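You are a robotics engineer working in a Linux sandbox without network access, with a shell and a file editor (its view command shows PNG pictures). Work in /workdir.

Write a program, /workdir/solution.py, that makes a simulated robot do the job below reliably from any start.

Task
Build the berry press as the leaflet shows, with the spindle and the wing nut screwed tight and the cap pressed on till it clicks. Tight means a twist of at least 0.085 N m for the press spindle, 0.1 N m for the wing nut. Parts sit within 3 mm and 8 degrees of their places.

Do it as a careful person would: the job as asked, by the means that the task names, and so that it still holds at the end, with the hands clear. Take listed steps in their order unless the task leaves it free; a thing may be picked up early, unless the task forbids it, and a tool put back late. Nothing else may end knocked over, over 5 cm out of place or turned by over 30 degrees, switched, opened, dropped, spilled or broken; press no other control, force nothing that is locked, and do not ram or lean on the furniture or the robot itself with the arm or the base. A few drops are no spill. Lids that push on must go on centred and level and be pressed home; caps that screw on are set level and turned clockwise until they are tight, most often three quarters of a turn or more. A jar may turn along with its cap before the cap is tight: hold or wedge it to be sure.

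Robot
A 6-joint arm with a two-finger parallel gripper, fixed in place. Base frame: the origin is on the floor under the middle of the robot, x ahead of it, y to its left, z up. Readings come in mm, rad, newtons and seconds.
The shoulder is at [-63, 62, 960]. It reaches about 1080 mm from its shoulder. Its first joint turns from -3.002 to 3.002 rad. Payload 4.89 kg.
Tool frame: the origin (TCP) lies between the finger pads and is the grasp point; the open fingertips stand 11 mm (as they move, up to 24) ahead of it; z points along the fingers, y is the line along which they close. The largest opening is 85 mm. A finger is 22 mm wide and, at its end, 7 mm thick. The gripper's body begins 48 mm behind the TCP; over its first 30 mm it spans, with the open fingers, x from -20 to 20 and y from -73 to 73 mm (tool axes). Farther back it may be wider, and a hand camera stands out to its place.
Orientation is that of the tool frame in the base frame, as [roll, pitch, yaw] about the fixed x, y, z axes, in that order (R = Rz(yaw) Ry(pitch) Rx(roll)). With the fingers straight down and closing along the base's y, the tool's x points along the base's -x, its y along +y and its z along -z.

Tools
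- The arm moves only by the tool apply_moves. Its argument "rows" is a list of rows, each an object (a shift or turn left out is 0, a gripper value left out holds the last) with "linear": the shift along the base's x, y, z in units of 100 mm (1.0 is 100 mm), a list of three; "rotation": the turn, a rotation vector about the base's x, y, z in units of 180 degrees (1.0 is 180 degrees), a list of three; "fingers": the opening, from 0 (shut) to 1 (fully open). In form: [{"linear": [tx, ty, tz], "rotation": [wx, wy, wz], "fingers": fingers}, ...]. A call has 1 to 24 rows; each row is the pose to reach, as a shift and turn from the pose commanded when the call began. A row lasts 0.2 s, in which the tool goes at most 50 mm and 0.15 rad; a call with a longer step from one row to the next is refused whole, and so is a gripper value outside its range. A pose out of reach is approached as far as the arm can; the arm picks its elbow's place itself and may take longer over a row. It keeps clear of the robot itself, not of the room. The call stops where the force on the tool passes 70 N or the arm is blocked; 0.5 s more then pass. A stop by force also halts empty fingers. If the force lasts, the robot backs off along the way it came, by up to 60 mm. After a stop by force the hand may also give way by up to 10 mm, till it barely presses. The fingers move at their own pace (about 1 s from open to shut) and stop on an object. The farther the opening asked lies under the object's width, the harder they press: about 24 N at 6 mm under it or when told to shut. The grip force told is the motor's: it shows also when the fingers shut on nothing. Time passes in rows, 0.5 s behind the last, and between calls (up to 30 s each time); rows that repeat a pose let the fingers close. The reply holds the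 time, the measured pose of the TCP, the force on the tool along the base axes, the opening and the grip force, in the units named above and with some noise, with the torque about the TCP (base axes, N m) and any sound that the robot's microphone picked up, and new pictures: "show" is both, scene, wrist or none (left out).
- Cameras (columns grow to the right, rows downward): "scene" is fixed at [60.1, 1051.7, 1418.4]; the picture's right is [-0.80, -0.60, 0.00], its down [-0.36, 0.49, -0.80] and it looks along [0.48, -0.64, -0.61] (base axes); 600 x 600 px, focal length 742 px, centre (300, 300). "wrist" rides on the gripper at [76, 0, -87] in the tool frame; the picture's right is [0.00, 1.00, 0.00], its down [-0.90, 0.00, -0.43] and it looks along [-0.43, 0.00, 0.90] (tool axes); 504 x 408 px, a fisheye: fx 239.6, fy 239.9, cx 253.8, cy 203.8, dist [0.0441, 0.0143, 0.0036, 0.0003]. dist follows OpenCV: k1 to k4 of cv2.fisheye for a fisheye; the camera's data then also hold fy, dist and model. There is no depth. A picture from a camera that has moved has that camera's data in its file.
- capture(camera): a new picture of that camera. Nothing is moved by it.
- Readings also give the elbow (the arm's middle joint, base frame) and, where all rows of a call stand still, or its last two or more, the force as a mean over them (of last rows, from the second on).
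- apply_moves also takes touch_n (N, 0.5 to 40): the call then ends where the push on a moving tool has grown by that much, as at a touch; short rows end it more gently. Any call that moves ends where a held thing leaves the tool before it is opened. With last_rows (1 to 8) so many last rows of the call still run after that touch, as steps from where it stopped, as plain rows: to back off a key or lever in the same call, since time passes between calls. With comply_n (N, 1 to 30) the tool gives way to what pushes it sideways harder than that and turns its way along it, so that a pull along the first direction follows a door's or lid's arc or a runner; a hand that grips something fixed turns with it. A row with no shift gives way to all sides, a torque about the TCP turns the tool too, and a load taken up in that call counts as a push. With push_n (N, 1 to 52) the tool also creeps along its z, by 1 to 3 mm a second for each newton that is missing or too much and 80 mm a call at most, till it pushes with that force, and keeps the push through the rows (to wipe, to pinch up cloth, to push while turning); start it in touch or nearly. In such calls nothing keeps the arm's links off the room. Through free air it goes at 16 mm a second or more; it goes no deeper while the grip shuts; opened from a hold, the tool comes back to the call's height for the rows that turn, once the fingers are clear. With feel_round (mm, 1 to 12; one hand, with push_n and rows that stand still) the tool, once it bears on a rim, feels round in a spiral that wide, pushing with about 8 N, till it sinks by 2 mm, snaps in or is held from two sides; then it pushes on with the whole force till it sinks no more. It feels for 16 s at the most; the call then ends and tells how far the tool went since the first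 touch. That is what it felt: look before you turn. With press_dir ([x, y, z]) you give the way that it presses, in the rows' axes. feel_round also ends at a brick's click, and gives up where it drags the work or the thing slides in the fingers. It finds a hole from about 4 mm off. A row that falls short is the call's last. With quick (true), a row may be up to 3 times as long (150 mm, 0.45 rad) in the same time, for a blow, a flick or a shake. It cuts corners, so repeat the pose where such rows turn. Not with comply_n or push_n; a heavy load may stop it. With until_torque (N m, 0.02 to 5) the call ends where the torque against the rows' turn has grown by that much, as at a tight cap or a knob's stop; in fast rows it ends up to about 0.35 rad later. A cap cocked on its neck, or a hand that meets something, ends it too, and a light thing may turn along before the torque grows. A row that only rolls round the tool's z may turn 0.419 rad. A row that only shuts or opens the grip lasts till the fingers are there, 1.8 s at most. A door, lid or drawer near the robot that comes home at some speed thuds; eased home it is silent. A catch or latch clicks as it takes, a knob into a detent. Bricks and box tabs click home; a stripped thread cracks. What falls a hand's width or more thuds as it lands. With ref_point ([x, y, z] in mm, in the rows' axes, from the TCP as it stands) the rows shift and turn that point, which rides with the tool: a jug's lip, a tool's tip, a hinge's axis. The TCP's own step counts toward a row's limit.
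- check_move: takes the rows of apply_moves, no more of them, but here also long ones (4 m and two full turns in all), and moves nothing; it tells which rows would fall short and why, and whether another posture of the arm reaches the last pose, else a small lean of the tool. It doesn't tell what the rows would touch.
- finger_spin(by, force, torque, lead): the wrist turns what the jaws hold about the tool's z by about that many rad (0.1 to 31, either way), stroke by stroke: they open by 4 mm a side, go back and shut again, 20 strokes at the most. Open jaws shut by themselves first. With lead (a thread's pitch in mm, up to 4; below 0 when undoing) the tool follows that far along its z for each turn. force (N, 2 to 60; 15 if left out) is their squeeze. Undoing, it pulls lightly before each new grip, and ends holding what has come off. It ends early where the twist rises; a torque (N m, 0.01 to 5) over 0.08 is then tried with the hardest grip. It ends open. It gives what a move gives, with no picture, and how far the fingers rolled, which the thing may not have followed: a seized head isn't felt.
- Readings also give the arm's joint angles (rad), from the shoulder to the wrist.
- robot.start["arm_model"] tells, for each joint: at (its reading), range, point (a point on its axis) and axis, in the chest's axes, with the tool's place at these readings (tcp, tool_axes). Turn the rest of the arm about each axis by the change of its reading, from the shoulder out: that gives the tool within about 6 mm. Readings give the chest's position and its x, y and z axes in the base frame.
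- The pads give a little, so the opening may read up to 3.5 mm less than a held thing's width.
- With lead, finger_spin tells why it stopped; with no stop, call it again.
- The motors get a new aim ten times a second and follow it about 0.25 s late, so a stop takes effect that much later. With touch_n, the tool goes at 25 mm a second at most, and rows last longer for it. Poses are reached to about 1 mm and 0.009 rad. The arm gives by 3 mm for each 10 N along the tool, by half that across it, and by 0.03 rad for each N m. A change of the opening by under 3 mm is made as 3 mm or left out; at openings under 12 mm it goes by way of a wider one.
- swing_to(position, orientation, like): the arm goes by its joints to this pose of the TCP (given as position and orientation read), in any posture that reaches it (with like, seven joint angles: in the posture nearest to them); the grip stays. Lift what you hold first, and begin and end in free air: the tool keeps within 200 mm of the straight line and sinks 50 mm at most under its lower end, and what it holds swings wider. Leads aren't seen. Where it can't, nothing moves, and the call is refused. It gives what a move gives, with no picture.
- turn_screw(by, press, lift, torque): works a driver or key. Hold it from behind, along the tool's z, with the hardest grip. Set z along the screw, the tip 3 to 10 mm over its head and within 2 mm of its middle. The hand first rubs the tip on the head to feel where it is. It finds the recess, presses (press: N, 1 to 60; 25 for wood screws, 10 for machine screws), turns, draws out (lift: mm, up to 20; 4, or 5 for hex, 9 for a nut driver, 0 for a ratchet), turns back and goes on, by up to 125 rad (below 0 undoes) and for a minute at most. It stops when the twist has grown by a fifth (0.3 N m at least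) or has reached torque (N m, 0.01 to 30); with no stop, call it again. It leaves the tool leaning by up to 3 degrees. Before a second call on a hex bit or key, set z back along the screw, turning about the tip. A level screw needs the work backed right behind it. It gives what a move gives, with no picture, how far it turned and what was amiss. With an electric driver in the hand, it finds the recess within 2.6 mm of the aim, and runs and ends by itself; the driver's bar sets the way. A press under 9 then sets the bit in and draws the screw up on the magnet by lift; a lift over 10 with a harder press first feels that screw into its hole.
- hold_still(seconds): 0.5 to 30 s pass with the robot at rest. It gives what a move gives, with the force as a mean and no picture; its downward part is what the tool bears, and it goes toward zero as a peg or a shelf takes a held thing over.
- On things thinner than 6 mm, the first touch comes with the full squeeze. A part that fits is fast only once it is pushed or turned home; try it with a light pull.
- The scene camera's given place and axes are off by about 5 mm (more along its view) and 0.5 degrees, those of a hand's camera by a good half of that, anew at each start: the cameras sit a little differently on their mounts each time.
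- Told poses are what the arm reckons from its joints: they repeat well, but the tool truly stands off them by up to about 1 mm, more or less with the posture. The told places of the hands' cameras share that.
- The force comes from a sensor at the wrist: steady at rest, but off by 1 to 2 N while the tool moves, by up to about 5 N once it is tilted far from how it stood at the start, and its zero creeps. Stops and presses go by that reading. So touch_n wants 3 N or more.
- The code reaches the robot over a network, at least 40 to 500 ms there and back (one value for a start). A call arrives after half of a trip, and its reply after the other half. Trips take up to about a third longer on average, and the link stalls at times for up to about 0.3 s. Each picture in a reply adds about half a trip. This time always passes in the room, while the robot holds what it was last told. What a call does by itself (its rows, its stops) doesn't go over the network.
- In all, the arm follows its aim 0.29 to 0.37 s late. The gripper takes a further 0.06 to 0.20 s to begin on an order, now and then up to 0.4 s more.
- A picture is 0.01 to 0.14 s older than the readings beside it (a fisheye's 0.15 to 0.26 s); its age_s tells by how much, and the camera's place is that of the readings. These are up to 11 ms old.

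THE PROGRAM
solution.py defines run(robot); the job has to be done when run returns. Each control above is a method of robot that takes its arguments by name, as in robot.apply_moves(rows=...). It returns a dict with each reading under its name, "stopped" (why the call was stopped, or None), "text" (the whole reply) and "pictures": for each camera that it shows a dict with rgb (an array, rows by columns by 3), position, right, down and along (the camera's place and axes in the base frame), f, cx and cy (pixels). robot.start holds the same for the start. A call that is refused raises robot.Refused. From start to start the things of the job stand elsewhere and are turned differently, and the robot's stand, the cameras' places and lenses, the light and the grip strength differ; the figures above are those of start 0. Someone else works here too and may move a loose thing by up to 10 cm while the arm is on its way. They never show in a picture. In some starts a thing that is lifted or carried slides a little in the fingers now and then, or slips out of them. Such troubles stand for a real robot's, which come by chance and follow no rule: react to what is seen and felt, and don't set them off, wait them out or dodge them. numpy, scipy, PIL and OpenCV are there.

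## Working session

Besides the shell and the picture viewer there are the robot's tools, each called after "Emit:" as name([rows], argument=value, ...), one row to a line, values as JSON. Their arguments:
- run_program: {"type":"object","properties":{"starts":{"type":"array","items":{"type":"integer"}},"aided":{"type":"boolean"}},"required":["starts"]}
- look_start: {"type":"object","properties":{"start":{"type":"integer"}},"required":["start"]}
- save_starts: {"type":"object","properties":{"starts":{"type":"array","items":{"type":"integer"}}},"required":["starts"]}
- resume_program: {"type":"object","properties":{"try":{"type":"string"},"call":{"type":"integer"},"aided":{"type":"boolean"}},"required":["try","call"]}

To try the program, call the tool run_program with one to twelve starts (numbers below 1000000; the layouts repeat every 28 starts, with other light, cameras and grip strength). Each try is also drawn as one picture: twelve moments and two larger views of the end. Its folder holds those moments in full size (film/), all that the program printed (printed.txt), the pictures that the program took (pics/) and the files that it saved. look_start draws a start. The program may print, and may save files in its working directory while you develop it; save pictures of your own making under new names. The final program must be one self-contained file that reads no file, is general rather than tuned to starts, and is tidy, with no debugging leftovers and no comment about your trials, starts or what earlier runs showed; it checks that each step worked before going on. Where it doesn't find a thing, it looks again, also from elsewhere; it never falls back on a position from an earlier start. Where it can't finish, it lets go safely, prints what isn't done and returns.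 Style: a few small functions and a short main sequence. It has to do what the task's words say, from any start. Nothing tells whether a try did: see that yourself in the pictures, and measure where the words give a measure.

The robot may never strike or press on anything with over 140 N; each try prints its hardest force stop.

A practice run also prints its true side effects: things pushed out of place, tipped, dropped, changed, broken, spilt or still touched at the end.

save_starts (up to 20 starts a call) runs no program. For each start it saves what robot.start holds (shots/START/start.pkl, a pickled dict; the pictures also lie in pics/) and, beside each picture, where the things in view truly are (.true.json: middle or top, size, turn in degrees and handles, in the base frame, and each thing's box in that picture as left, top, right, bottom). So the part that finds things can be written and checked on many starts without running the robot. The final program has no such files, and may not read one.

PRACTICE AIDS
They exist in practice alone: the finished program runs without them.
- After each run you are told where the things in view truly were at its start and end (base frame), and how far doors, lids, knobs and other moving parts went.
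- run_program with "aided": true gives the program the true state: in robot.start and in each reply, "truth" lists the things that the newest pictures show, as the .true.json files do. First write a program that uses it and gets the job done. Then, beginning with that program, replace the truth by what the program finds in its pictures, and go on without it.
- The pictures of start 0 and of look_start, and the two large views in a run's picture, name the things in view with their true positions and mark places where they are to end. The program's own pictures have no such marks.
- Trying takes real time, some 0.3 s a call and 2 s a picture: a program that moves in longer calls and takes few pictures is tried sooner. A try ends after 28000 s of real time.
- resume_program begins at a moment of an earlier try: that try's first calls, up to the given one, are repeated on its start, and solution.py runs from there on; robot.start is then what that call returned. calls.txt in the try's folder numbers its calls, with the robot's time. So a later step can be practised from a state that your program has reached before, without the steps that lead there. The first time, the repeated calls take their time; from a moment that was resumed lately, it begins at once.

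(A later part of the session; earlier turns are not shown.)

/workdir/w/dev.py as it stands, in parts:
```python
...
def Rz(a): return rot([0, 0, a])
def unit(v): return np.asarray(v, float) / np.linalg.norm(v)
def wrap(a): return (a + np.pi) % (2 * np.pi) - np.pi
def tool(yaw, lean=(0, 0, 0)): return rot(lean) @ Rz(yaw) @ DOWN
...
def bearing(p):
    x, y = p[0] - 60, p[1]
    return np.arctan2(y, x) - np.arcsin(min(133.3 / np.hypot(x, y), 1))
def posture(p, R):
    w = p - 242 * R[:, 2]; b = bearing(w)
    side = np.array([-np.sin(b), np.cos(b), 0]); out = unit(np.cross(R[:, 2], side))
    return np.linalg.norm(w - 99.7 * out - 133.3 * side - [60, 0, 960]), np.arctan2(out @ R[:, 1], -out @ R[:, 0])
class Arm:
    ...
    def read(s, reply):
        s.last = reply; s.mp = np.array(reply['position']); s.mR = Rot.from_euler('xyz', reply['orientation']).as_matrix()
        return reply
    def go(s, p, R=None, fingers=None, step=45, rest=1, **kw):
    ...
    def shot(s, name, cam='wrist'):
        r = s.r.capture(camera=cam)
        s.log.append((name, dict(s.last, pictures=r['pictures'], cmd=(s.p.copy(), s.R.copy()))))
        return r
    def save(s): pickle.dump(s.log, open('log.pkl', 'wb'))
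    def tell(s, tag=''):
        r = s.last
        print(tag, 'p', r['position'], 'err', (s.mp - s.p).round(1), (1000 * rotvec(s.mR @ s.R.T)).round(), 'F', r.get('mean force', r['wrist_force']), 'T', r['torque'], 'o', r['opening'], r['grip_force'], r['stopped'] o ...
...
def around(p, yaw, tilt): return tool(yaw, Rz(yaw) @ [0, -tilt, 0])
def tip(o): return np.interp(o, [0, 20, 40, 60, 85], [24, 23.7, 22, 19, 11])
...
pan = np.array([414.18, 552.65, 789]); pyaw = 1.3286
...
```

View /workdir/w/a.png

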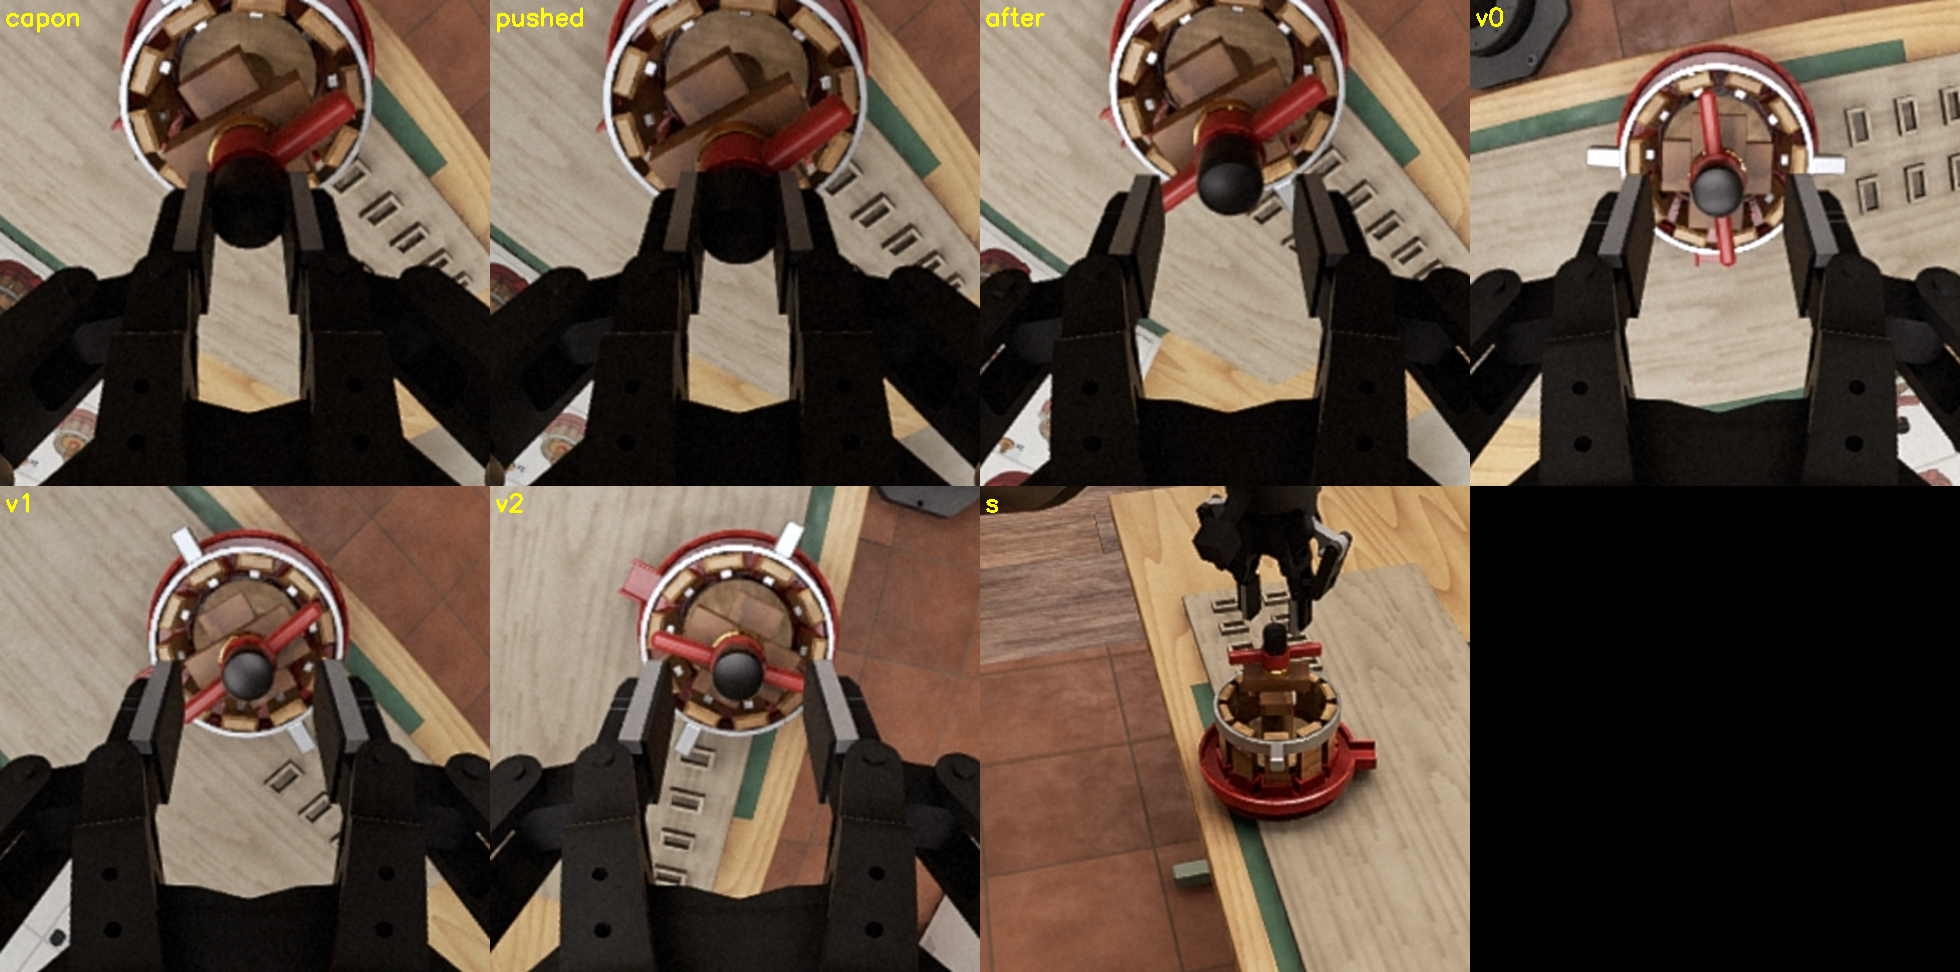

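```bash
cd /workdir; cat w/dev.py > solution.py; cat >> solution.py <<'E'
def run(robot):
    a = Arm(robot); up = 6 + tip(21)
    a.go([pan[0], pan[1], 890 + up], step=3, touch_n=4); a.tell('down'); print('   bottom', a.mp[2] - up); a.shot('capon')
    a.go(a.p, fingers=36); a.go([pan[0], pan[1], 956]); a.shot('rel'); a.go(a.p, fingers=0); a.shot('shut')
    a.go([pan[0], pan[1], 935], step=3, touch_n=4); a.tell('touch')
    for f in (10, 25, 45):
        a.read(robot.apply_moves(rows=[{}] * 8, push_n=f)); a.tell('push'); print(a.last.get('heard')); print(a.last['text'])
    a.p = a.mp
    a.go(a.p + [0, 0, 50]); a.tell('up'); a.go(a.p, fingers=60); a.shot('after'); a.shot('s', 'scene')
    a.save()
E
```

```text
(no output)
```

Emit:
resume_program(try="012_start18", call=365)

```text
start 18: the program ran to its end; ended at 735 s after 15 calls; force stops 0; side effects: none; picture: runs/014_start18/film.png
truly, at the start (base frame, mm): iron press pan middle [424.0, 551.0, 769.0], turned 76.0 degrees; oak stave middle [425.0, 850.0, 785.0], turned 0.0 degrees; oak stave middle [425.0, 805.0, 785.0], turned 0.0 degrees; oak stave middle [425.0, 760.0, 785.0], turned 0.0 degrees; oak stave middle [425.0, 715.0, 785.0], turned 0.0 degrees; oak stave middle [425.0, 670.0, 785.0], turned 0.0 degrees; oak stave middle [485.0, 850.0, 785.0], turned 0.0 degrees; oak stave middle [485.0, 805.0, 785.0], turned 0.0 degrees; oak stave middle [485.0, 760.0, 785.0], turned 0.0 degrees; oak stave middle [485.0, 715.0, 785.0], turned 0.0 degrees; oak stave middle [485.0, 670.0, 785.0], turned 0.0 degrees; steel hoop middle [595.0, 760.0, 757.0], turned -90.0 degrees; pressing plate middle [605.0, 260.0, 783.0], turned -90.0 degrees; pressing block middle [500.0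, 355.0, 757.0], turned -90.0 degrees; pressing block middle [395.0, 367.0, 757.0], turned 152.0 degrees; thrust washer middle [500.0, 265.0, 754.0], turned -90.0 degrees
truly, at the end (base frame, mm): iron press pan middle [424.0, 551.0, 769.0], turned 76.0 degrees; oak stave middle [373.0, 578.0, 809.0], turned -122.0 degrees; oak stave middle [433.0, 508.0, 809.0], turned 22.0 degrees; oak stave middle [396.0, 598.0, 809.0], turned 22.0 degrees; oak stave middle [403.0, 506.0, 809.0], turned -14.0 degrees; oak stave middle [452.0, 584.0, 809.0], turned 130.0 degrees; oak stave middle [426.0, 600.0, 809.0], turned -14.0 degrees; oak stave middle [377.0, 522.0, 809.0], turned -50.0 degrees; oak stave middle [463.0, 556.0, 809.0], turned 94.0 degrees; oak stave middle [366.0, 549.0, 809.0], turned 94.0 degrees; oak stave middle [456.0, 527.0, 809.0], turned 58.0 degrees; steel hoop middle [415.0, 552.0, 835.0], turned -104.0 degrees; pressing plate middle [414.0, 553.0, 817.0], turned -60.0 degrees; pressing block middle [414.0, 553.0, 857.0], turned -104.0 degrees; pressing block middle [415.0, 553.0, 871.0], turned 166.0 degrees; thrust washer middle [415.0, 553.0, 882.0], turned -31.0 degrees
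, -0.6, 0.2] T [0.09, -0.15, 0.01] o 21.6 32.1 stopped in row 7: the force on the tool changed by as much as was asked; the commanded pose now lies on the row's line, as far along as the tool got 
   bottom 904.985
RESYNC stopped in row 5: the force on the tool changed by as much a [ 0.2 -0.1 13.7]
touch p [414.4, 552.5, 948.7] err [0. 0. 0.] [0. 0. 0.] F [-0.3, -0.6, 0.2] T [0.09, -0.08, 0.02] o 0.0 21.8 stopped in row 5: the force on the tool changed by as much as was asked; the commanded pose now lies on the row's line, as far along as the tool got 
push p [414.8, 552.9, 948.4] err [ 0.4  0.4 -0.3] [ 3. -3.  0.] F [-1.12, -1.26, 9.42] T [0.1, -0.12, 0.02] o 0.0 21.8  
None
time: 725.9
position: [414.8, 552.9, 948.4]
orientation: [-3.14, 0.002, -2.344]
wrist_force: [-1.0, -1.0, 10.0]
mean force: [-1.12, -1.26, 9.42]
torque: [0.1, -0.12, 0.02]
opening: 0.0
grip_force: 21.8
joint angles: [0.796, 0.445, 0.0, 1.529, 1.976, 1.573, -0.002]
elbow: [183.0, 135.2, 1344.0]
joints allow a turn about the tool's z of: [2.967, -2.967]
chest position: [-0.1, -0.3, 960.1]
chest axes: [[1.0, 0.0, 0.0002], [0.0, 1.0, 0.0002], [-0.0002, -0.0002, 1.0]]
push p [414.7, 552.9, 947.2] err [ 0.3  0.4 -1.5] [ 4. -4.  0.] F [-3.2, -3.11, 22.54] T [-0.04, 0.05, 0.03] o 0.0 22.1  
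snap
time: 728.3
position: [414.7, 552.9, 947.2]
orientation: [-3.14, 0.004, -2.344]
wrist_force: [-3.4, -3.8, 24.7]
mean force: [-3.2, -3.11, 22.54]
torque: [-0.04, 0.05, 0.03]
opening: 0.0
grip_force: 22.1
joint angles: [0.796, 0.447, 0.0, 1.531, 1.979, 1.574, -0.002]
elbow: [182.8, 136.1, 1342.9]
joints allow a turn about the tool's z of: [2.967, -2.967]
chest position: [-0.4, -0.6, 960.1]
chest axes: [[1.0, 0.0, 0.0004], [0.0, 1.0, 0.0005], [-0.0004, -0.0005, 1.0]]
heard: snap
push p [414.7, 552.9, 947.1] err [ 0.3  0.4 -1.6] [ 5. -8. -0.] F [-6.26, -6.61, 42.33] T [-0.14, 0.14, 0.03] o 0.0 21.8  
None
time: 730.7
position: [414.7, 552.9, 947.1]
orientation: [-3.138, 0.007, -2.344]
wrist_force: [-6.5, -7.0, 45.2]
mean force: [-6.26, -6.61, 42.33]
torque: [-0.14, 0.14, 0.03]
opening: 0.0
grip_force: 21.8
joint angles: [0.796, 0.447, 0.0, 1.534, 1.984, 1.574, -0.002]
elbow: [182.8, 136.1, 1342.9]
joints allow a turn about the tool's z of: [2.967, -2.967]
chest position: [-0.7, -1.0, 960.0]
chest axes: [[1.0, 0.0, 0.0008], [0.0, 1.0, 0.001], [-0.0008, -0.001, 1.0]]
RESYNC None [ -0.1  -0.8 -21.8]
up p [414.6, 552.1, 975.3] err [0. 0. 0.] [0. 0. 0.] F [-0.8, -0.9, -1.4] T [0.12, -0.13, -0.01] o 0.0 23.3
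```

```bash
cd /workdir; cut -c1-250 runs/014_start18/printed.txt | grep -v -e ^chest -e ^elbow -e ^joint
```

```text
RESYNC stopped in row 7: the force on the tool changed by as much a [-0.4  0.2 15. ]
down p [413.8, 552.9, 934.6] err [0. 0. 0.] [0. 0. 0.] F [-1.1, -0.6, 0.2] T [0.09, -0.15, 0.01] o 21.6 32.1 stopped in row 7: the force on the tool changed by as much as was asked; the commanded pose now lies on the row's line, as far along as the t
   bottom 904.985
RESYNC stopped in row 5: the force on the tool changed by as much a [ 0.2 -0.1 13.7]
touch p [414.4, 552.5, 948.7] err [0. 0. 0.] [0. 0. 0.] F [-0.3, -0.6, 0.2] T [0.09, -0.08, 0.02] o 0.0 21.8 stopped in row 5: the force on the tool changed by as much as was asked; the commanded pose now lies on the row's line, as far along as the t
push p [414.8, 552.9, 948.4] err [ 0.4  0.4 -0.3] [ 3. -3.  0.] F [-1.12, -1.26, 9.42] T [0.1, -0.12, 0.02] o 0.0 21.8  
None
time: 725.9
position: [414.8, 552.9, 948.4]
orientation: [-3.14, 0.002, -2.344]
wrist_force: [-1.0, -1.0, 10.0]
mean force: [-1.12, -1.26, 9.42]
torque: [0.1, -0.12, 0.02]
opening: 0.0
grip_force: 21.8
push p [414.7, 552.9, 947.2] err [ 0.3  0.4 -1.5] [ 4. -4.  0.] F [-3.2, -3.11, 22.54] T [-0.04, 0.05, 0.03] o 0.0 22.1  
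snap
time: 728.3
position: [414.7, 552.9, 947.2]
orientation: [-3.14, 0.004, -2.344]
wrist_force: [-3.4, -3.8, 24.7]
mean force: [-3.2, -3.11, 22.54]
torque: [-0.04, 0.05, 0.03]
opening: 0.0
grip_force: 22.1
heard: snap
push p [414.7, 552.9, 947.1] err [ 0.3  0.4 -1.6] [ 5. -8. -0.] F [-6.26, -6.61, 42.33] T [-0.14, 0.14, 0.03] o 0.0 21.8  
None
time: 730.7
position: [414.7, 552.9, 947.1]
orientation: [-3.138, 0.007, -2.344]
wrist_force: [-6.5, -7.0, 45.2]
mean force: [-6.26, -6.61, 42.33]
torque: [-0.14, 0.14, 0.03]
opening: 0.0
grip_force: 21.8
RESYNC None [ -0.1  -0.8 -21.8]
up p [414.6, 552.1, 975.3] err [0. 0. 0.] [0. 0. 0.] F [-0.8, -0.9, -1.4] T [0.12, -0.13, -0.01] o 0.0 23.3  
```

```bash
cd /workdir
cat w/dev.py > solution.py; cat >> solution.py <<'E'
def row(dz=0, roll=0, f=None):
    r = dict(linear=[0, 0, dz / 100], rotation=[0, 0, -wrap(roll) / np.pi])
    if f is not None: r['fingers'] = f / 85
    return r
def run(robot):
    a = Arm(robot)
    for k in range(12):
        a.read(robot.apply_moves(rows=[row(0, 0.075), row(0, 0.15)])); print(a.last['torque'], a.last['opening'], a.last['joint angles'][-1], a.last.get('heard'))
        if a.last.get('heard'): break
    a.shot('a'); a.save()
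E
```

```text
(no output)
```

Emit:
resume_program(try="012_start18", call=348)

```text
start 18: the program ran to its end; ended at 710 s after 13 calls; force stops 0; side effects: bp nut is still touched; picture: runs/015_start18/film.png
truly, at the start (base frame, mm): iron press pan middle [424.0, 551.0, 769.0], turned 76.0 degrees; oak stave middle [425.0, 850.0, 785.0], turned 0.0 degrees; oak stave middle [425.0, 805.0, 785.0], turned 0.0 degrees; oak stave middle [425.0, 760.0, 785.0], turned 0.0 degrees; oak stave middle [425.0, 715.0, 785.0], turned 0.0 degrees; oak stave middle [425.0, 670.0, 785.0], turned 0.0 degrees; oak stave middle [485.0, 850.0, 785.0], turned 0.0 degrees; oak stave middle [485.0, 805.0, 785.0], turned 0.0 degrees; oak stave middle [485.0, 760.0, 785.0], turned 0.0 degrees; oak stave middle [485.0, 715.0, 785.0], turned 0.0 degrees; oak stave middle [485.0, 670.0, 785.0], turned 0.0 degrees; steel hoop middle [595.0, 760.0, 757.0], turned -90.0 degrees; pressing plate middle [605.0, 260.0, 783.0], turned -90.0 degrees; pressing block middle [500.0, 355.0, 757.0], turned -90.0 degrees; pressing block middle [395.0, 367.0, 757.0], turned 152.0 degrees; thrust washer middle [500.0, 265.0, 754.0], turned -90.0 degrees
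truly, at the end (base frame, mm): iron press pan middle [424.0, 551.0, 769.0], turned 76.0 degrees; oak stave middle [373.0, 578.0, 809.0], turned -122.0 degrees; oak stave middle [433.0, 508.0, 809.0], turned 22.0 degrees; oak stave middle [396.0, 598.0, 809.0], turned 22.0 degrees; oak stave middle [402.0, 506.0, 809.0], turned -14.0 degrees; oak stave middle [452.0, 584.0, 809.0], turned 130.0 degrees; oak stave middle [426.0, 600.0, 809.0], turned -14.0 degrees; oak stave middle [377.0, 522.0, 809.0], turned -50.0 degrees; oak stave middle [463.0, 556.0, 809.0], turned 94.0 degrees; oak stave middle [366.0, 549.0, 809.0], turned 94.0 degrees; oak stave middle [456.0, 527.0, 809.0], turned 58.0 degrees; steel hoop middle [415.0, 552.0, 835.0], turned -104.0 degrees; pressing plate middle [414.0, 553.0, 817.0], turned -60.0 degrees; pressing block middle [414.0, 553.0, 857.0], turned -104.0 degrees; pressing block middle [415.0, 553.0, 871.0], turned 166.0 degrees; thrust washer middle [415.0, 553.0, 882.0], turned -32.0 degrees
[0.13, -0.12, 0.24] 26.0 1.021 None
[0.1, -0.14, 0.25] 26.0 1.168 None
[0.13, -0.15, 0.13] 25.5 1.326 None
[0.09, -0.14, 0.3] 25.3 1.466 None
[0.07, -0.14, 0.34] 25.3 1.618 None
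[0.11, -0.05, 0.39] 25.3 1.765 None
[0.13, -0.17, 0.51] 25.3 1.911 None
[0.13, -0.12, 0.44] 25.5 2.061 None
[0.11, -0.12, 0.3] 26.0 2.22 None
[0.08, -0.1, 0.48] 26.0 2.356 None
[0.07, -0.19, 0.63] 26.0 2.503 None
[0.12, -0.11, 0.67] 26.0 2.655 None
```

```bash
cd /workdir
cat w/sheet.py; python3 - <<'E'
import cv2,numpy as np
ims=[cv2.imread(f'/workdir/shots/{k}/pics/000_scene.png') for k in (1,3,7,12,15,22)]
cv2.imwrite('/workdir/w/a.png',np.vstack([np.hstack(ims[:3]),np.hstack(ims[3:])]))
E
```

```text
import pickle,numpy as np,cv2,json
for k in range(0,28,6):
    ims=[]
    for s in range(k,k+6):
        if s<28:
            d=pickle.load(open(f'shots/{s}/start.pkl','rb'))
            im=d['pictures']['scene']['rgb'][:,:,::-1].copy()
            cv2.putText(im,str(s),(5,25),0,1,(0,255,255),2)
        else: im=np.zeros((600,600,3),np.uint8)
        ims.append(im)
    cv2.imwrite(f'w/sheet{k}.png',np.vstack([np.hstack(ims[:3]),np.hstack(ims[3:])]))
d=pickle.load(open(f'shots/0/start.pkl','rb'))
im=d['pictures']['scene']['rgb'][:,:,::-1]
cv2.imwrite('w/leaf.png',cv2.resize(im[60:390,0:320],None,fx=4,fy=4,interpolation=cv2.INTER_CUBIC))
for s in range(28):
    d=pickle.load(open(f'shots/{s}/start.pkl','rb'))
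    t=json.load(open(f'shots/{s}/pics/000_scene.true.json'))
    print(s,d['position'],d['orientation'],d['chest position'],d['pictures']['scene']['position'],d['pictures']['scene']['f'],d['pictures']['scene']['rgb'].shape)
    print('   ',[(x['name'][-6:],x['centre'],x['yaw']) for x in t['things'] if x['name']!='oak stave'], sum(x['name']=='oak stave' for x in t['things']))
```

View /workdir/w/a.png

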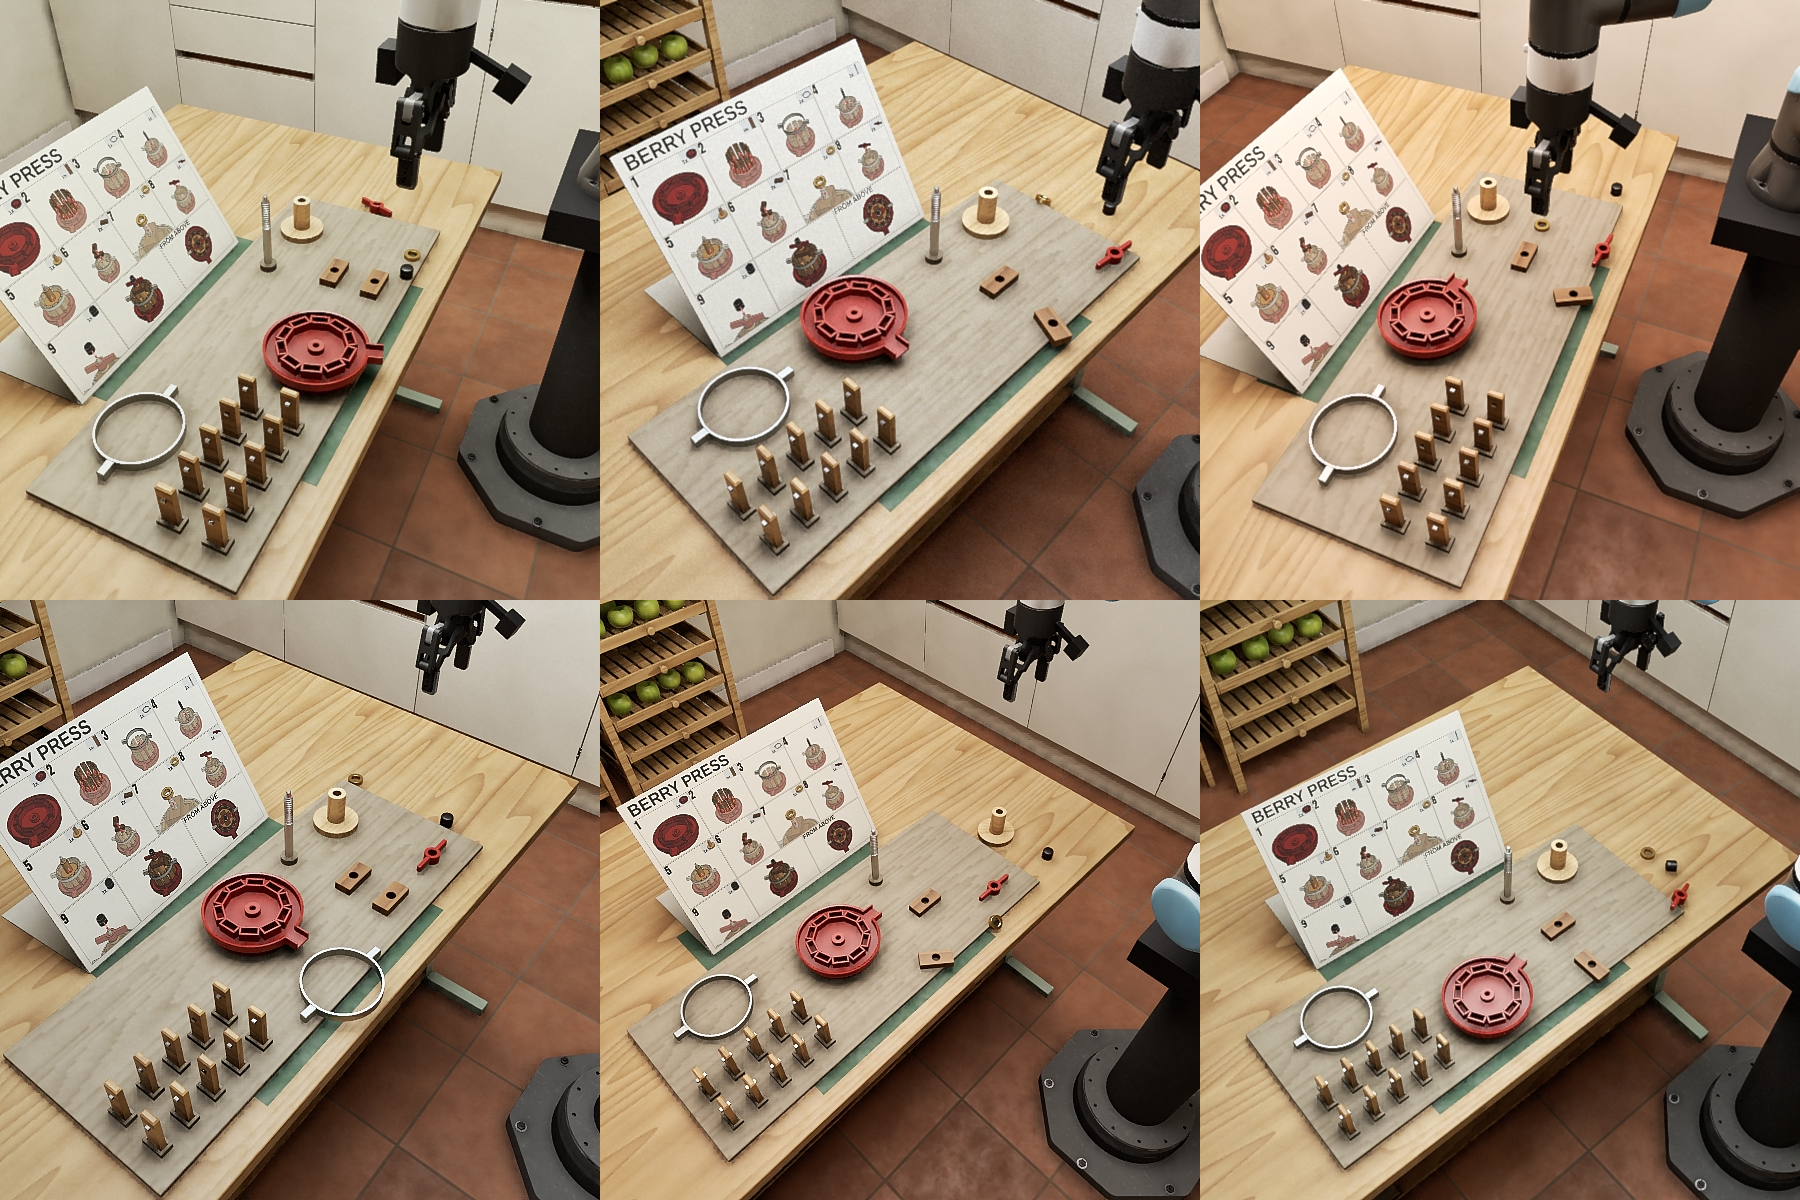

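```bash
cd /workdir; sed -n '/^def run/,$p' runs/005_start18/solution.py | head -20; cat shots/3/pics/000_wrist.true.json | head -30; python3 - <<'E'
import cv2,numpy as np
ims=[cv2.resize(cv2.imread(f'/workdir/shots/{k}/pics/000_scene.png')[0:230,x:x+230],None,fx=3,fy=3,interpolation=cv2.INTER_CUBIC) for k,x in ((1,340),(7,250),(12,340))]
cv2.imwrite('/workdir/w/a.png',np.hstack(ims))
E
```

```text
def run(robot):
    a = Arm(robot)
    def view(name, c, h, dyaw, tilt=0.0, ahead=25):
        yaw = bearing(c) + dyaw
        p = np.array(c, float) + [0, 0, h] + Rz(yaw) @ [ahead, 0, 0]
        R = around(p, yaw, tilt)
        a.go(p, R, rest=2); a.shot(name)
        print(name, np.round(posture(p, R), 2), a.last['joint angles'][3], a.last['joint angles'][6])
    def via(c, dyaw=0):
        a.go([a.p[0], a.p[1], 950]); a.go([c[0], c[1], 950], tool(bearing(c) + dyaw))
    c = (414, 552, 789); via(c, -2.7)
    view('pan0', c, 45, -2.7, 0, 70); view('pan1', c, 45, -1.4, 0.4, 0); view('pan2', c, 50, 0, -0.3, 40); view('pan3', c, 110, 1.4, 0, 30); view('pan4', c, 45, 2.7, 0, -10)
    view('pan5', c, 50, 0, 0.6, -20); view('pan6', c, 45, 0, 0, 60)
    c = (425, 670, 820); via(c)
    for k, (dy, t) in enumerate([(-2.4, 0), (-0.9, 0), (-0.9, 0.6), (0.7, 0), (2.2, 0)]): view(f'st{k}', c, 25, dy, t, 25 - 60 * t)
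    c = (500, 355, 764); via(c)
    for k, (dy, t) in enumerate([(-1.4, 0), (0, 0), (0, 0.5), (1.0, 0)]): view(f'blk{k}', c, 20, dy, t, 25 - 60 * t)
    c = (500, 265, 758); via(c)
    for k, (dy, t) in enumerate([(-1.4, 0), (0, 0), (0, 0.5), (1.0, 0)]): view(f'wash{k}', c, 20, dy, t, 15 - 60 * t)
    c = (*scene_xy(robot, 360, 483, 760), 768); via(c)
{"time_s": 0.0, "things": [{"name": "iron press pan", "centre": [533.0, 615.0, 769.0], "size": [148.0, 168.0, 39.0], "yaw": -90.0, "tilt": 0, "foot_top_z": [750.0, 789.0], "box": [315, 235, 387, 303]}, {"name": "oak stave", "centre": [375.0, 900.0, 785.0], "size": [22.0, 17.0, 70.0], "yaw": 0.0, "tilt": 0, "foot_top_z": [750.0, 820.0], "box": [470, 193, 495, 216]}, {"name": "oak stave", "centre": [375.0, 855.0, 785.0], "size": [22.0, 17.0, 70.0], "yaw": 0.0, "tilt": 0, "foot_top_z": [750.0, 820.0], "box": [457, 193, 481, 216]}, {"name": "oak stave", "centre": [375.0, 810.0, 785.0], "size": [22.0, 17.0, 70.0], "yaw": 0.0, "tilt": 0, "foot_top_z": [750.0, 820.0], "box": [442, 193, 467, 217]}, {"name": "oak stave", "centre": [375.0, 765.0, 785.0], "size": [22.0, 17.0, 70.0], "yaw": 0.0, "tilt": 0, "foot_top_z": [750.0, 820.0], "box": [426, 192, 451, 217]}, {"name": "oak stave", "centre": [375.0, 720.0, 785.0], "size": [22.0, 17.0, 70.0], "yaw": 0.0, "tilt": 0, "foot_top_z": [750.0, 820.0], "box": [408, 192, 433, 218]}, {"name": "oak stave", "centre": [435.0, 900.0, 785.0], "size": [22.0, 17.0, 70.0], "yaw": 0.0, "tilt": 0, "foot_top_z": [750.0, 820.0], "box": [460, 216, 485, 242]}, {"name": "oak stave", "centre": [435.0, 855.0, 785.0], "size": [22.0, 17.0, 70.0], "yaw": 0.0, "tilt": 0, "foot_top_z": [750.0, 820.0], "box": [447, 217, 472, 243]}, {"name": "oak stave", "centre": [435.0, 810.0, 785.0], "size": [22.0, 17.0, 70.0],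 "yaw": 0.0, "tilt": 0, "foot_top_z": [750.0, 820.0], "box": [432, 217, 458, 245]}, {"name": "oak stave", "centre": [435.0, 765.0, 785.0], "size": [22.0, 17.0, 70.0], "yaw": 0.0, "tilt": 0, "foot_top_z": [750.0, 820.0], "box": [417, 218, 441, 246]}, {"name": "oak stave", "centre": [435.0, 720.0, 785.0], "size": [22.0, 17.0, 70.0], "yaw": 0.0, "tilt": 0, "foot_top_z": [750.0, 820.0], "box": [400, 218, 424, 247]}, {"name": "steel hoop", "centre": [545.0, 810.0, 757.0], "size": [160.0, 116.0, 14.0], "yaw": -90.0, "tilt": 0, "foot_top_z": [750.0, 764.0], "box": [390, 239, 448, 286]}, {"name": "pressing plate", "centre": [555.0, 310.0, 783.0], "size": [77.0, 77.0, 66.0], "yaw": -90.0, "tilt": 0, "foot_top_z": [750.0, 816.0], "box": [188, 259, 225, 301]}, {"name": "pressing block", "centre": [450.0, 405.0, 757.0], "size": [60.0, 28.0, 14.0], "yaw": -90.0, "tilt": 0, "foot_top_z": [750.0, 764.0], "box": [234, 226, 267, 243]}, {"name": "pressing block", "centre": [340.0, 422.0, 757.0], "size": [60.0, 28.0, 14.0], "yaw": -24.0, "tilt": 0, "foot_top_z": [750.0, 764.0], "box": [245, 158, 276, 198]}, {"name": "thrust washer", "centre": [525.0, 192.0, 750.0], "size": [28.0, 28.0, 8.0], "yaw": -121.0, "tilt": 29, "foot_top_z": [738.0, 763.0]}]}
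```

View /workdir/w/a.png

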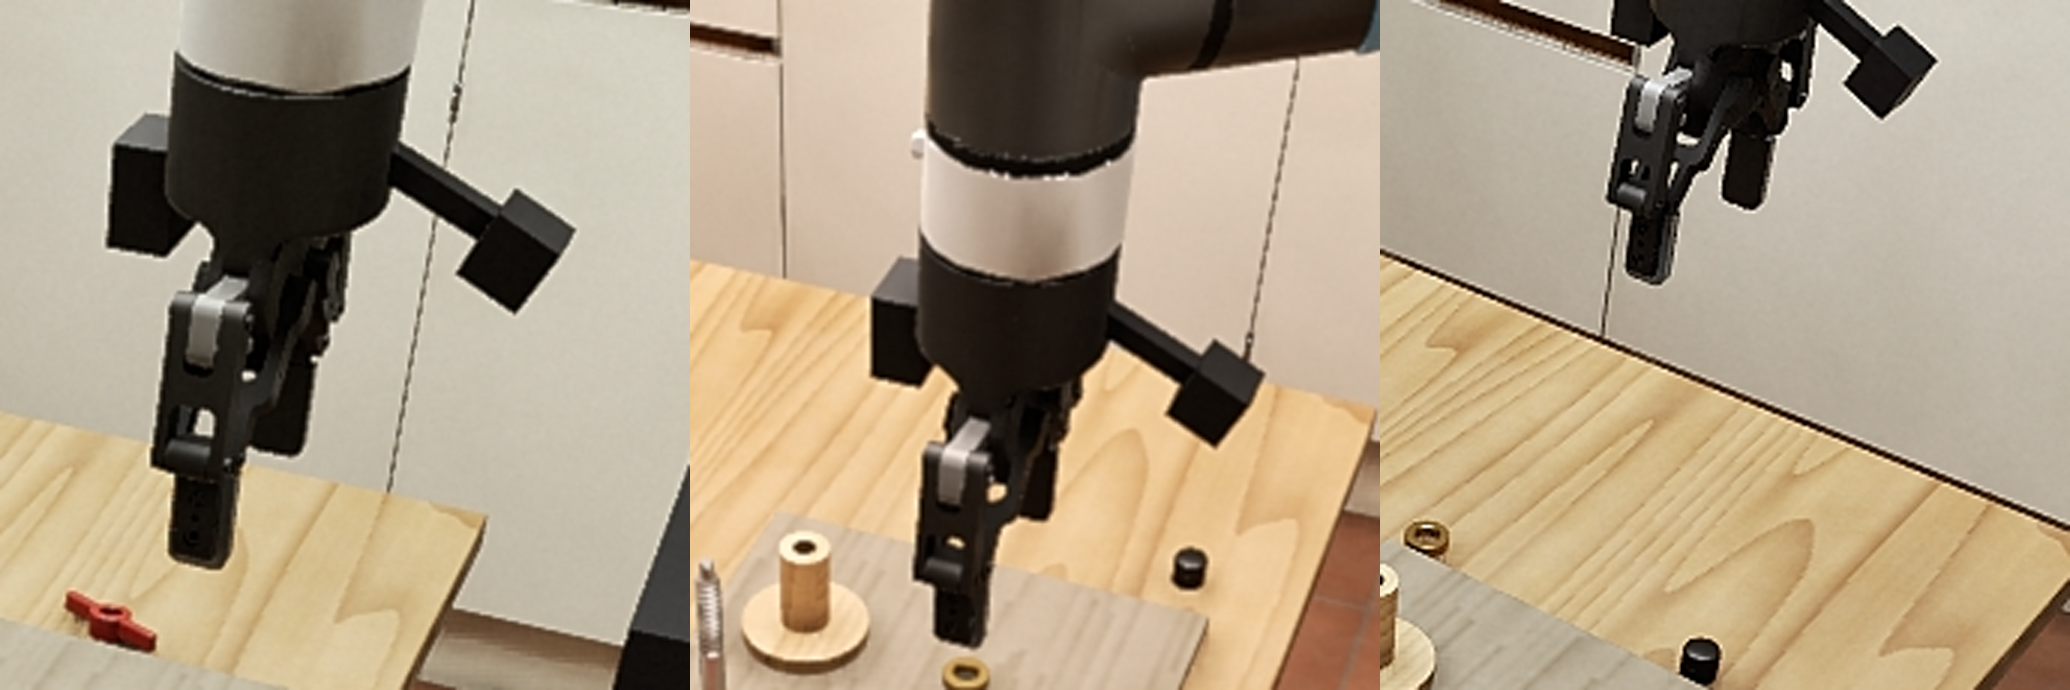

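```bash
cd /workdir
cat w/dev.py > solution.py; cat >> solution.py <<'E'
def look_pose(point, offset, yaw):
    u = unit(point[:2] - np.array([60, 0]))
    for lean in np.arange(0, 0.8, 0.1):
        R = tool(yaw, lean * np.array([u[1], -u[0], 0])); p = point - R @ offset
        if posture(p, R)[0] < 790: break
    return p, R
def run(robot):
    a = Arm(robot); truth = robot.start['truth']; print(truth if not isinstance(truth, list) else truth[0])
    things = truth['things'] if isinstance(truth, dict) else truth
    pts = [(400, y) for y in (830, 670, 510, 350, 190, 30)] + [(560, y) for y in (110, 270, 430, 590, 750)]
    for k, (x, y) in enumerate(pts):
        a.go(*look_pose(np.array([x, y, 750.0]), np.array([35, 0, 215]), np.pi / 2), rest=2); a.shot('s%d' % k)
        things = things + list(a.last.get('truth', []))
    t = [t for t in things if 'pan' in t['name']][0]; yaw = np.radians(t['yaw'])
    c = np.r_[t['centre'][:2], 789] + Rz(yaw) @ [0, 10, 0]
    a.go([c[0], c[1], 960], tool(bearing(c) + 2.4))
    for k, (h, dyaw, tilt, ahead) in enumerate([(70, 2.4, 0, 40), (110, 0.8, 0, 20), (70, 0, 0.5, -15), (70, -0.8, 0, 60), (70, -2.4, 0, 0)]):
        yaw = bearing(c) + dyaw; p = c + [0, 0, h] + Rz(yaw) @ [ahead, 0, 0]
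        p[2] = max(p[2], 905)
        a.go(p, around(p, yaw, tilt), rest=2); a.shot('pan%d' % k)
    a.log.append(('start', robot.start)); a.save()
E
```

```text
(no output)
```

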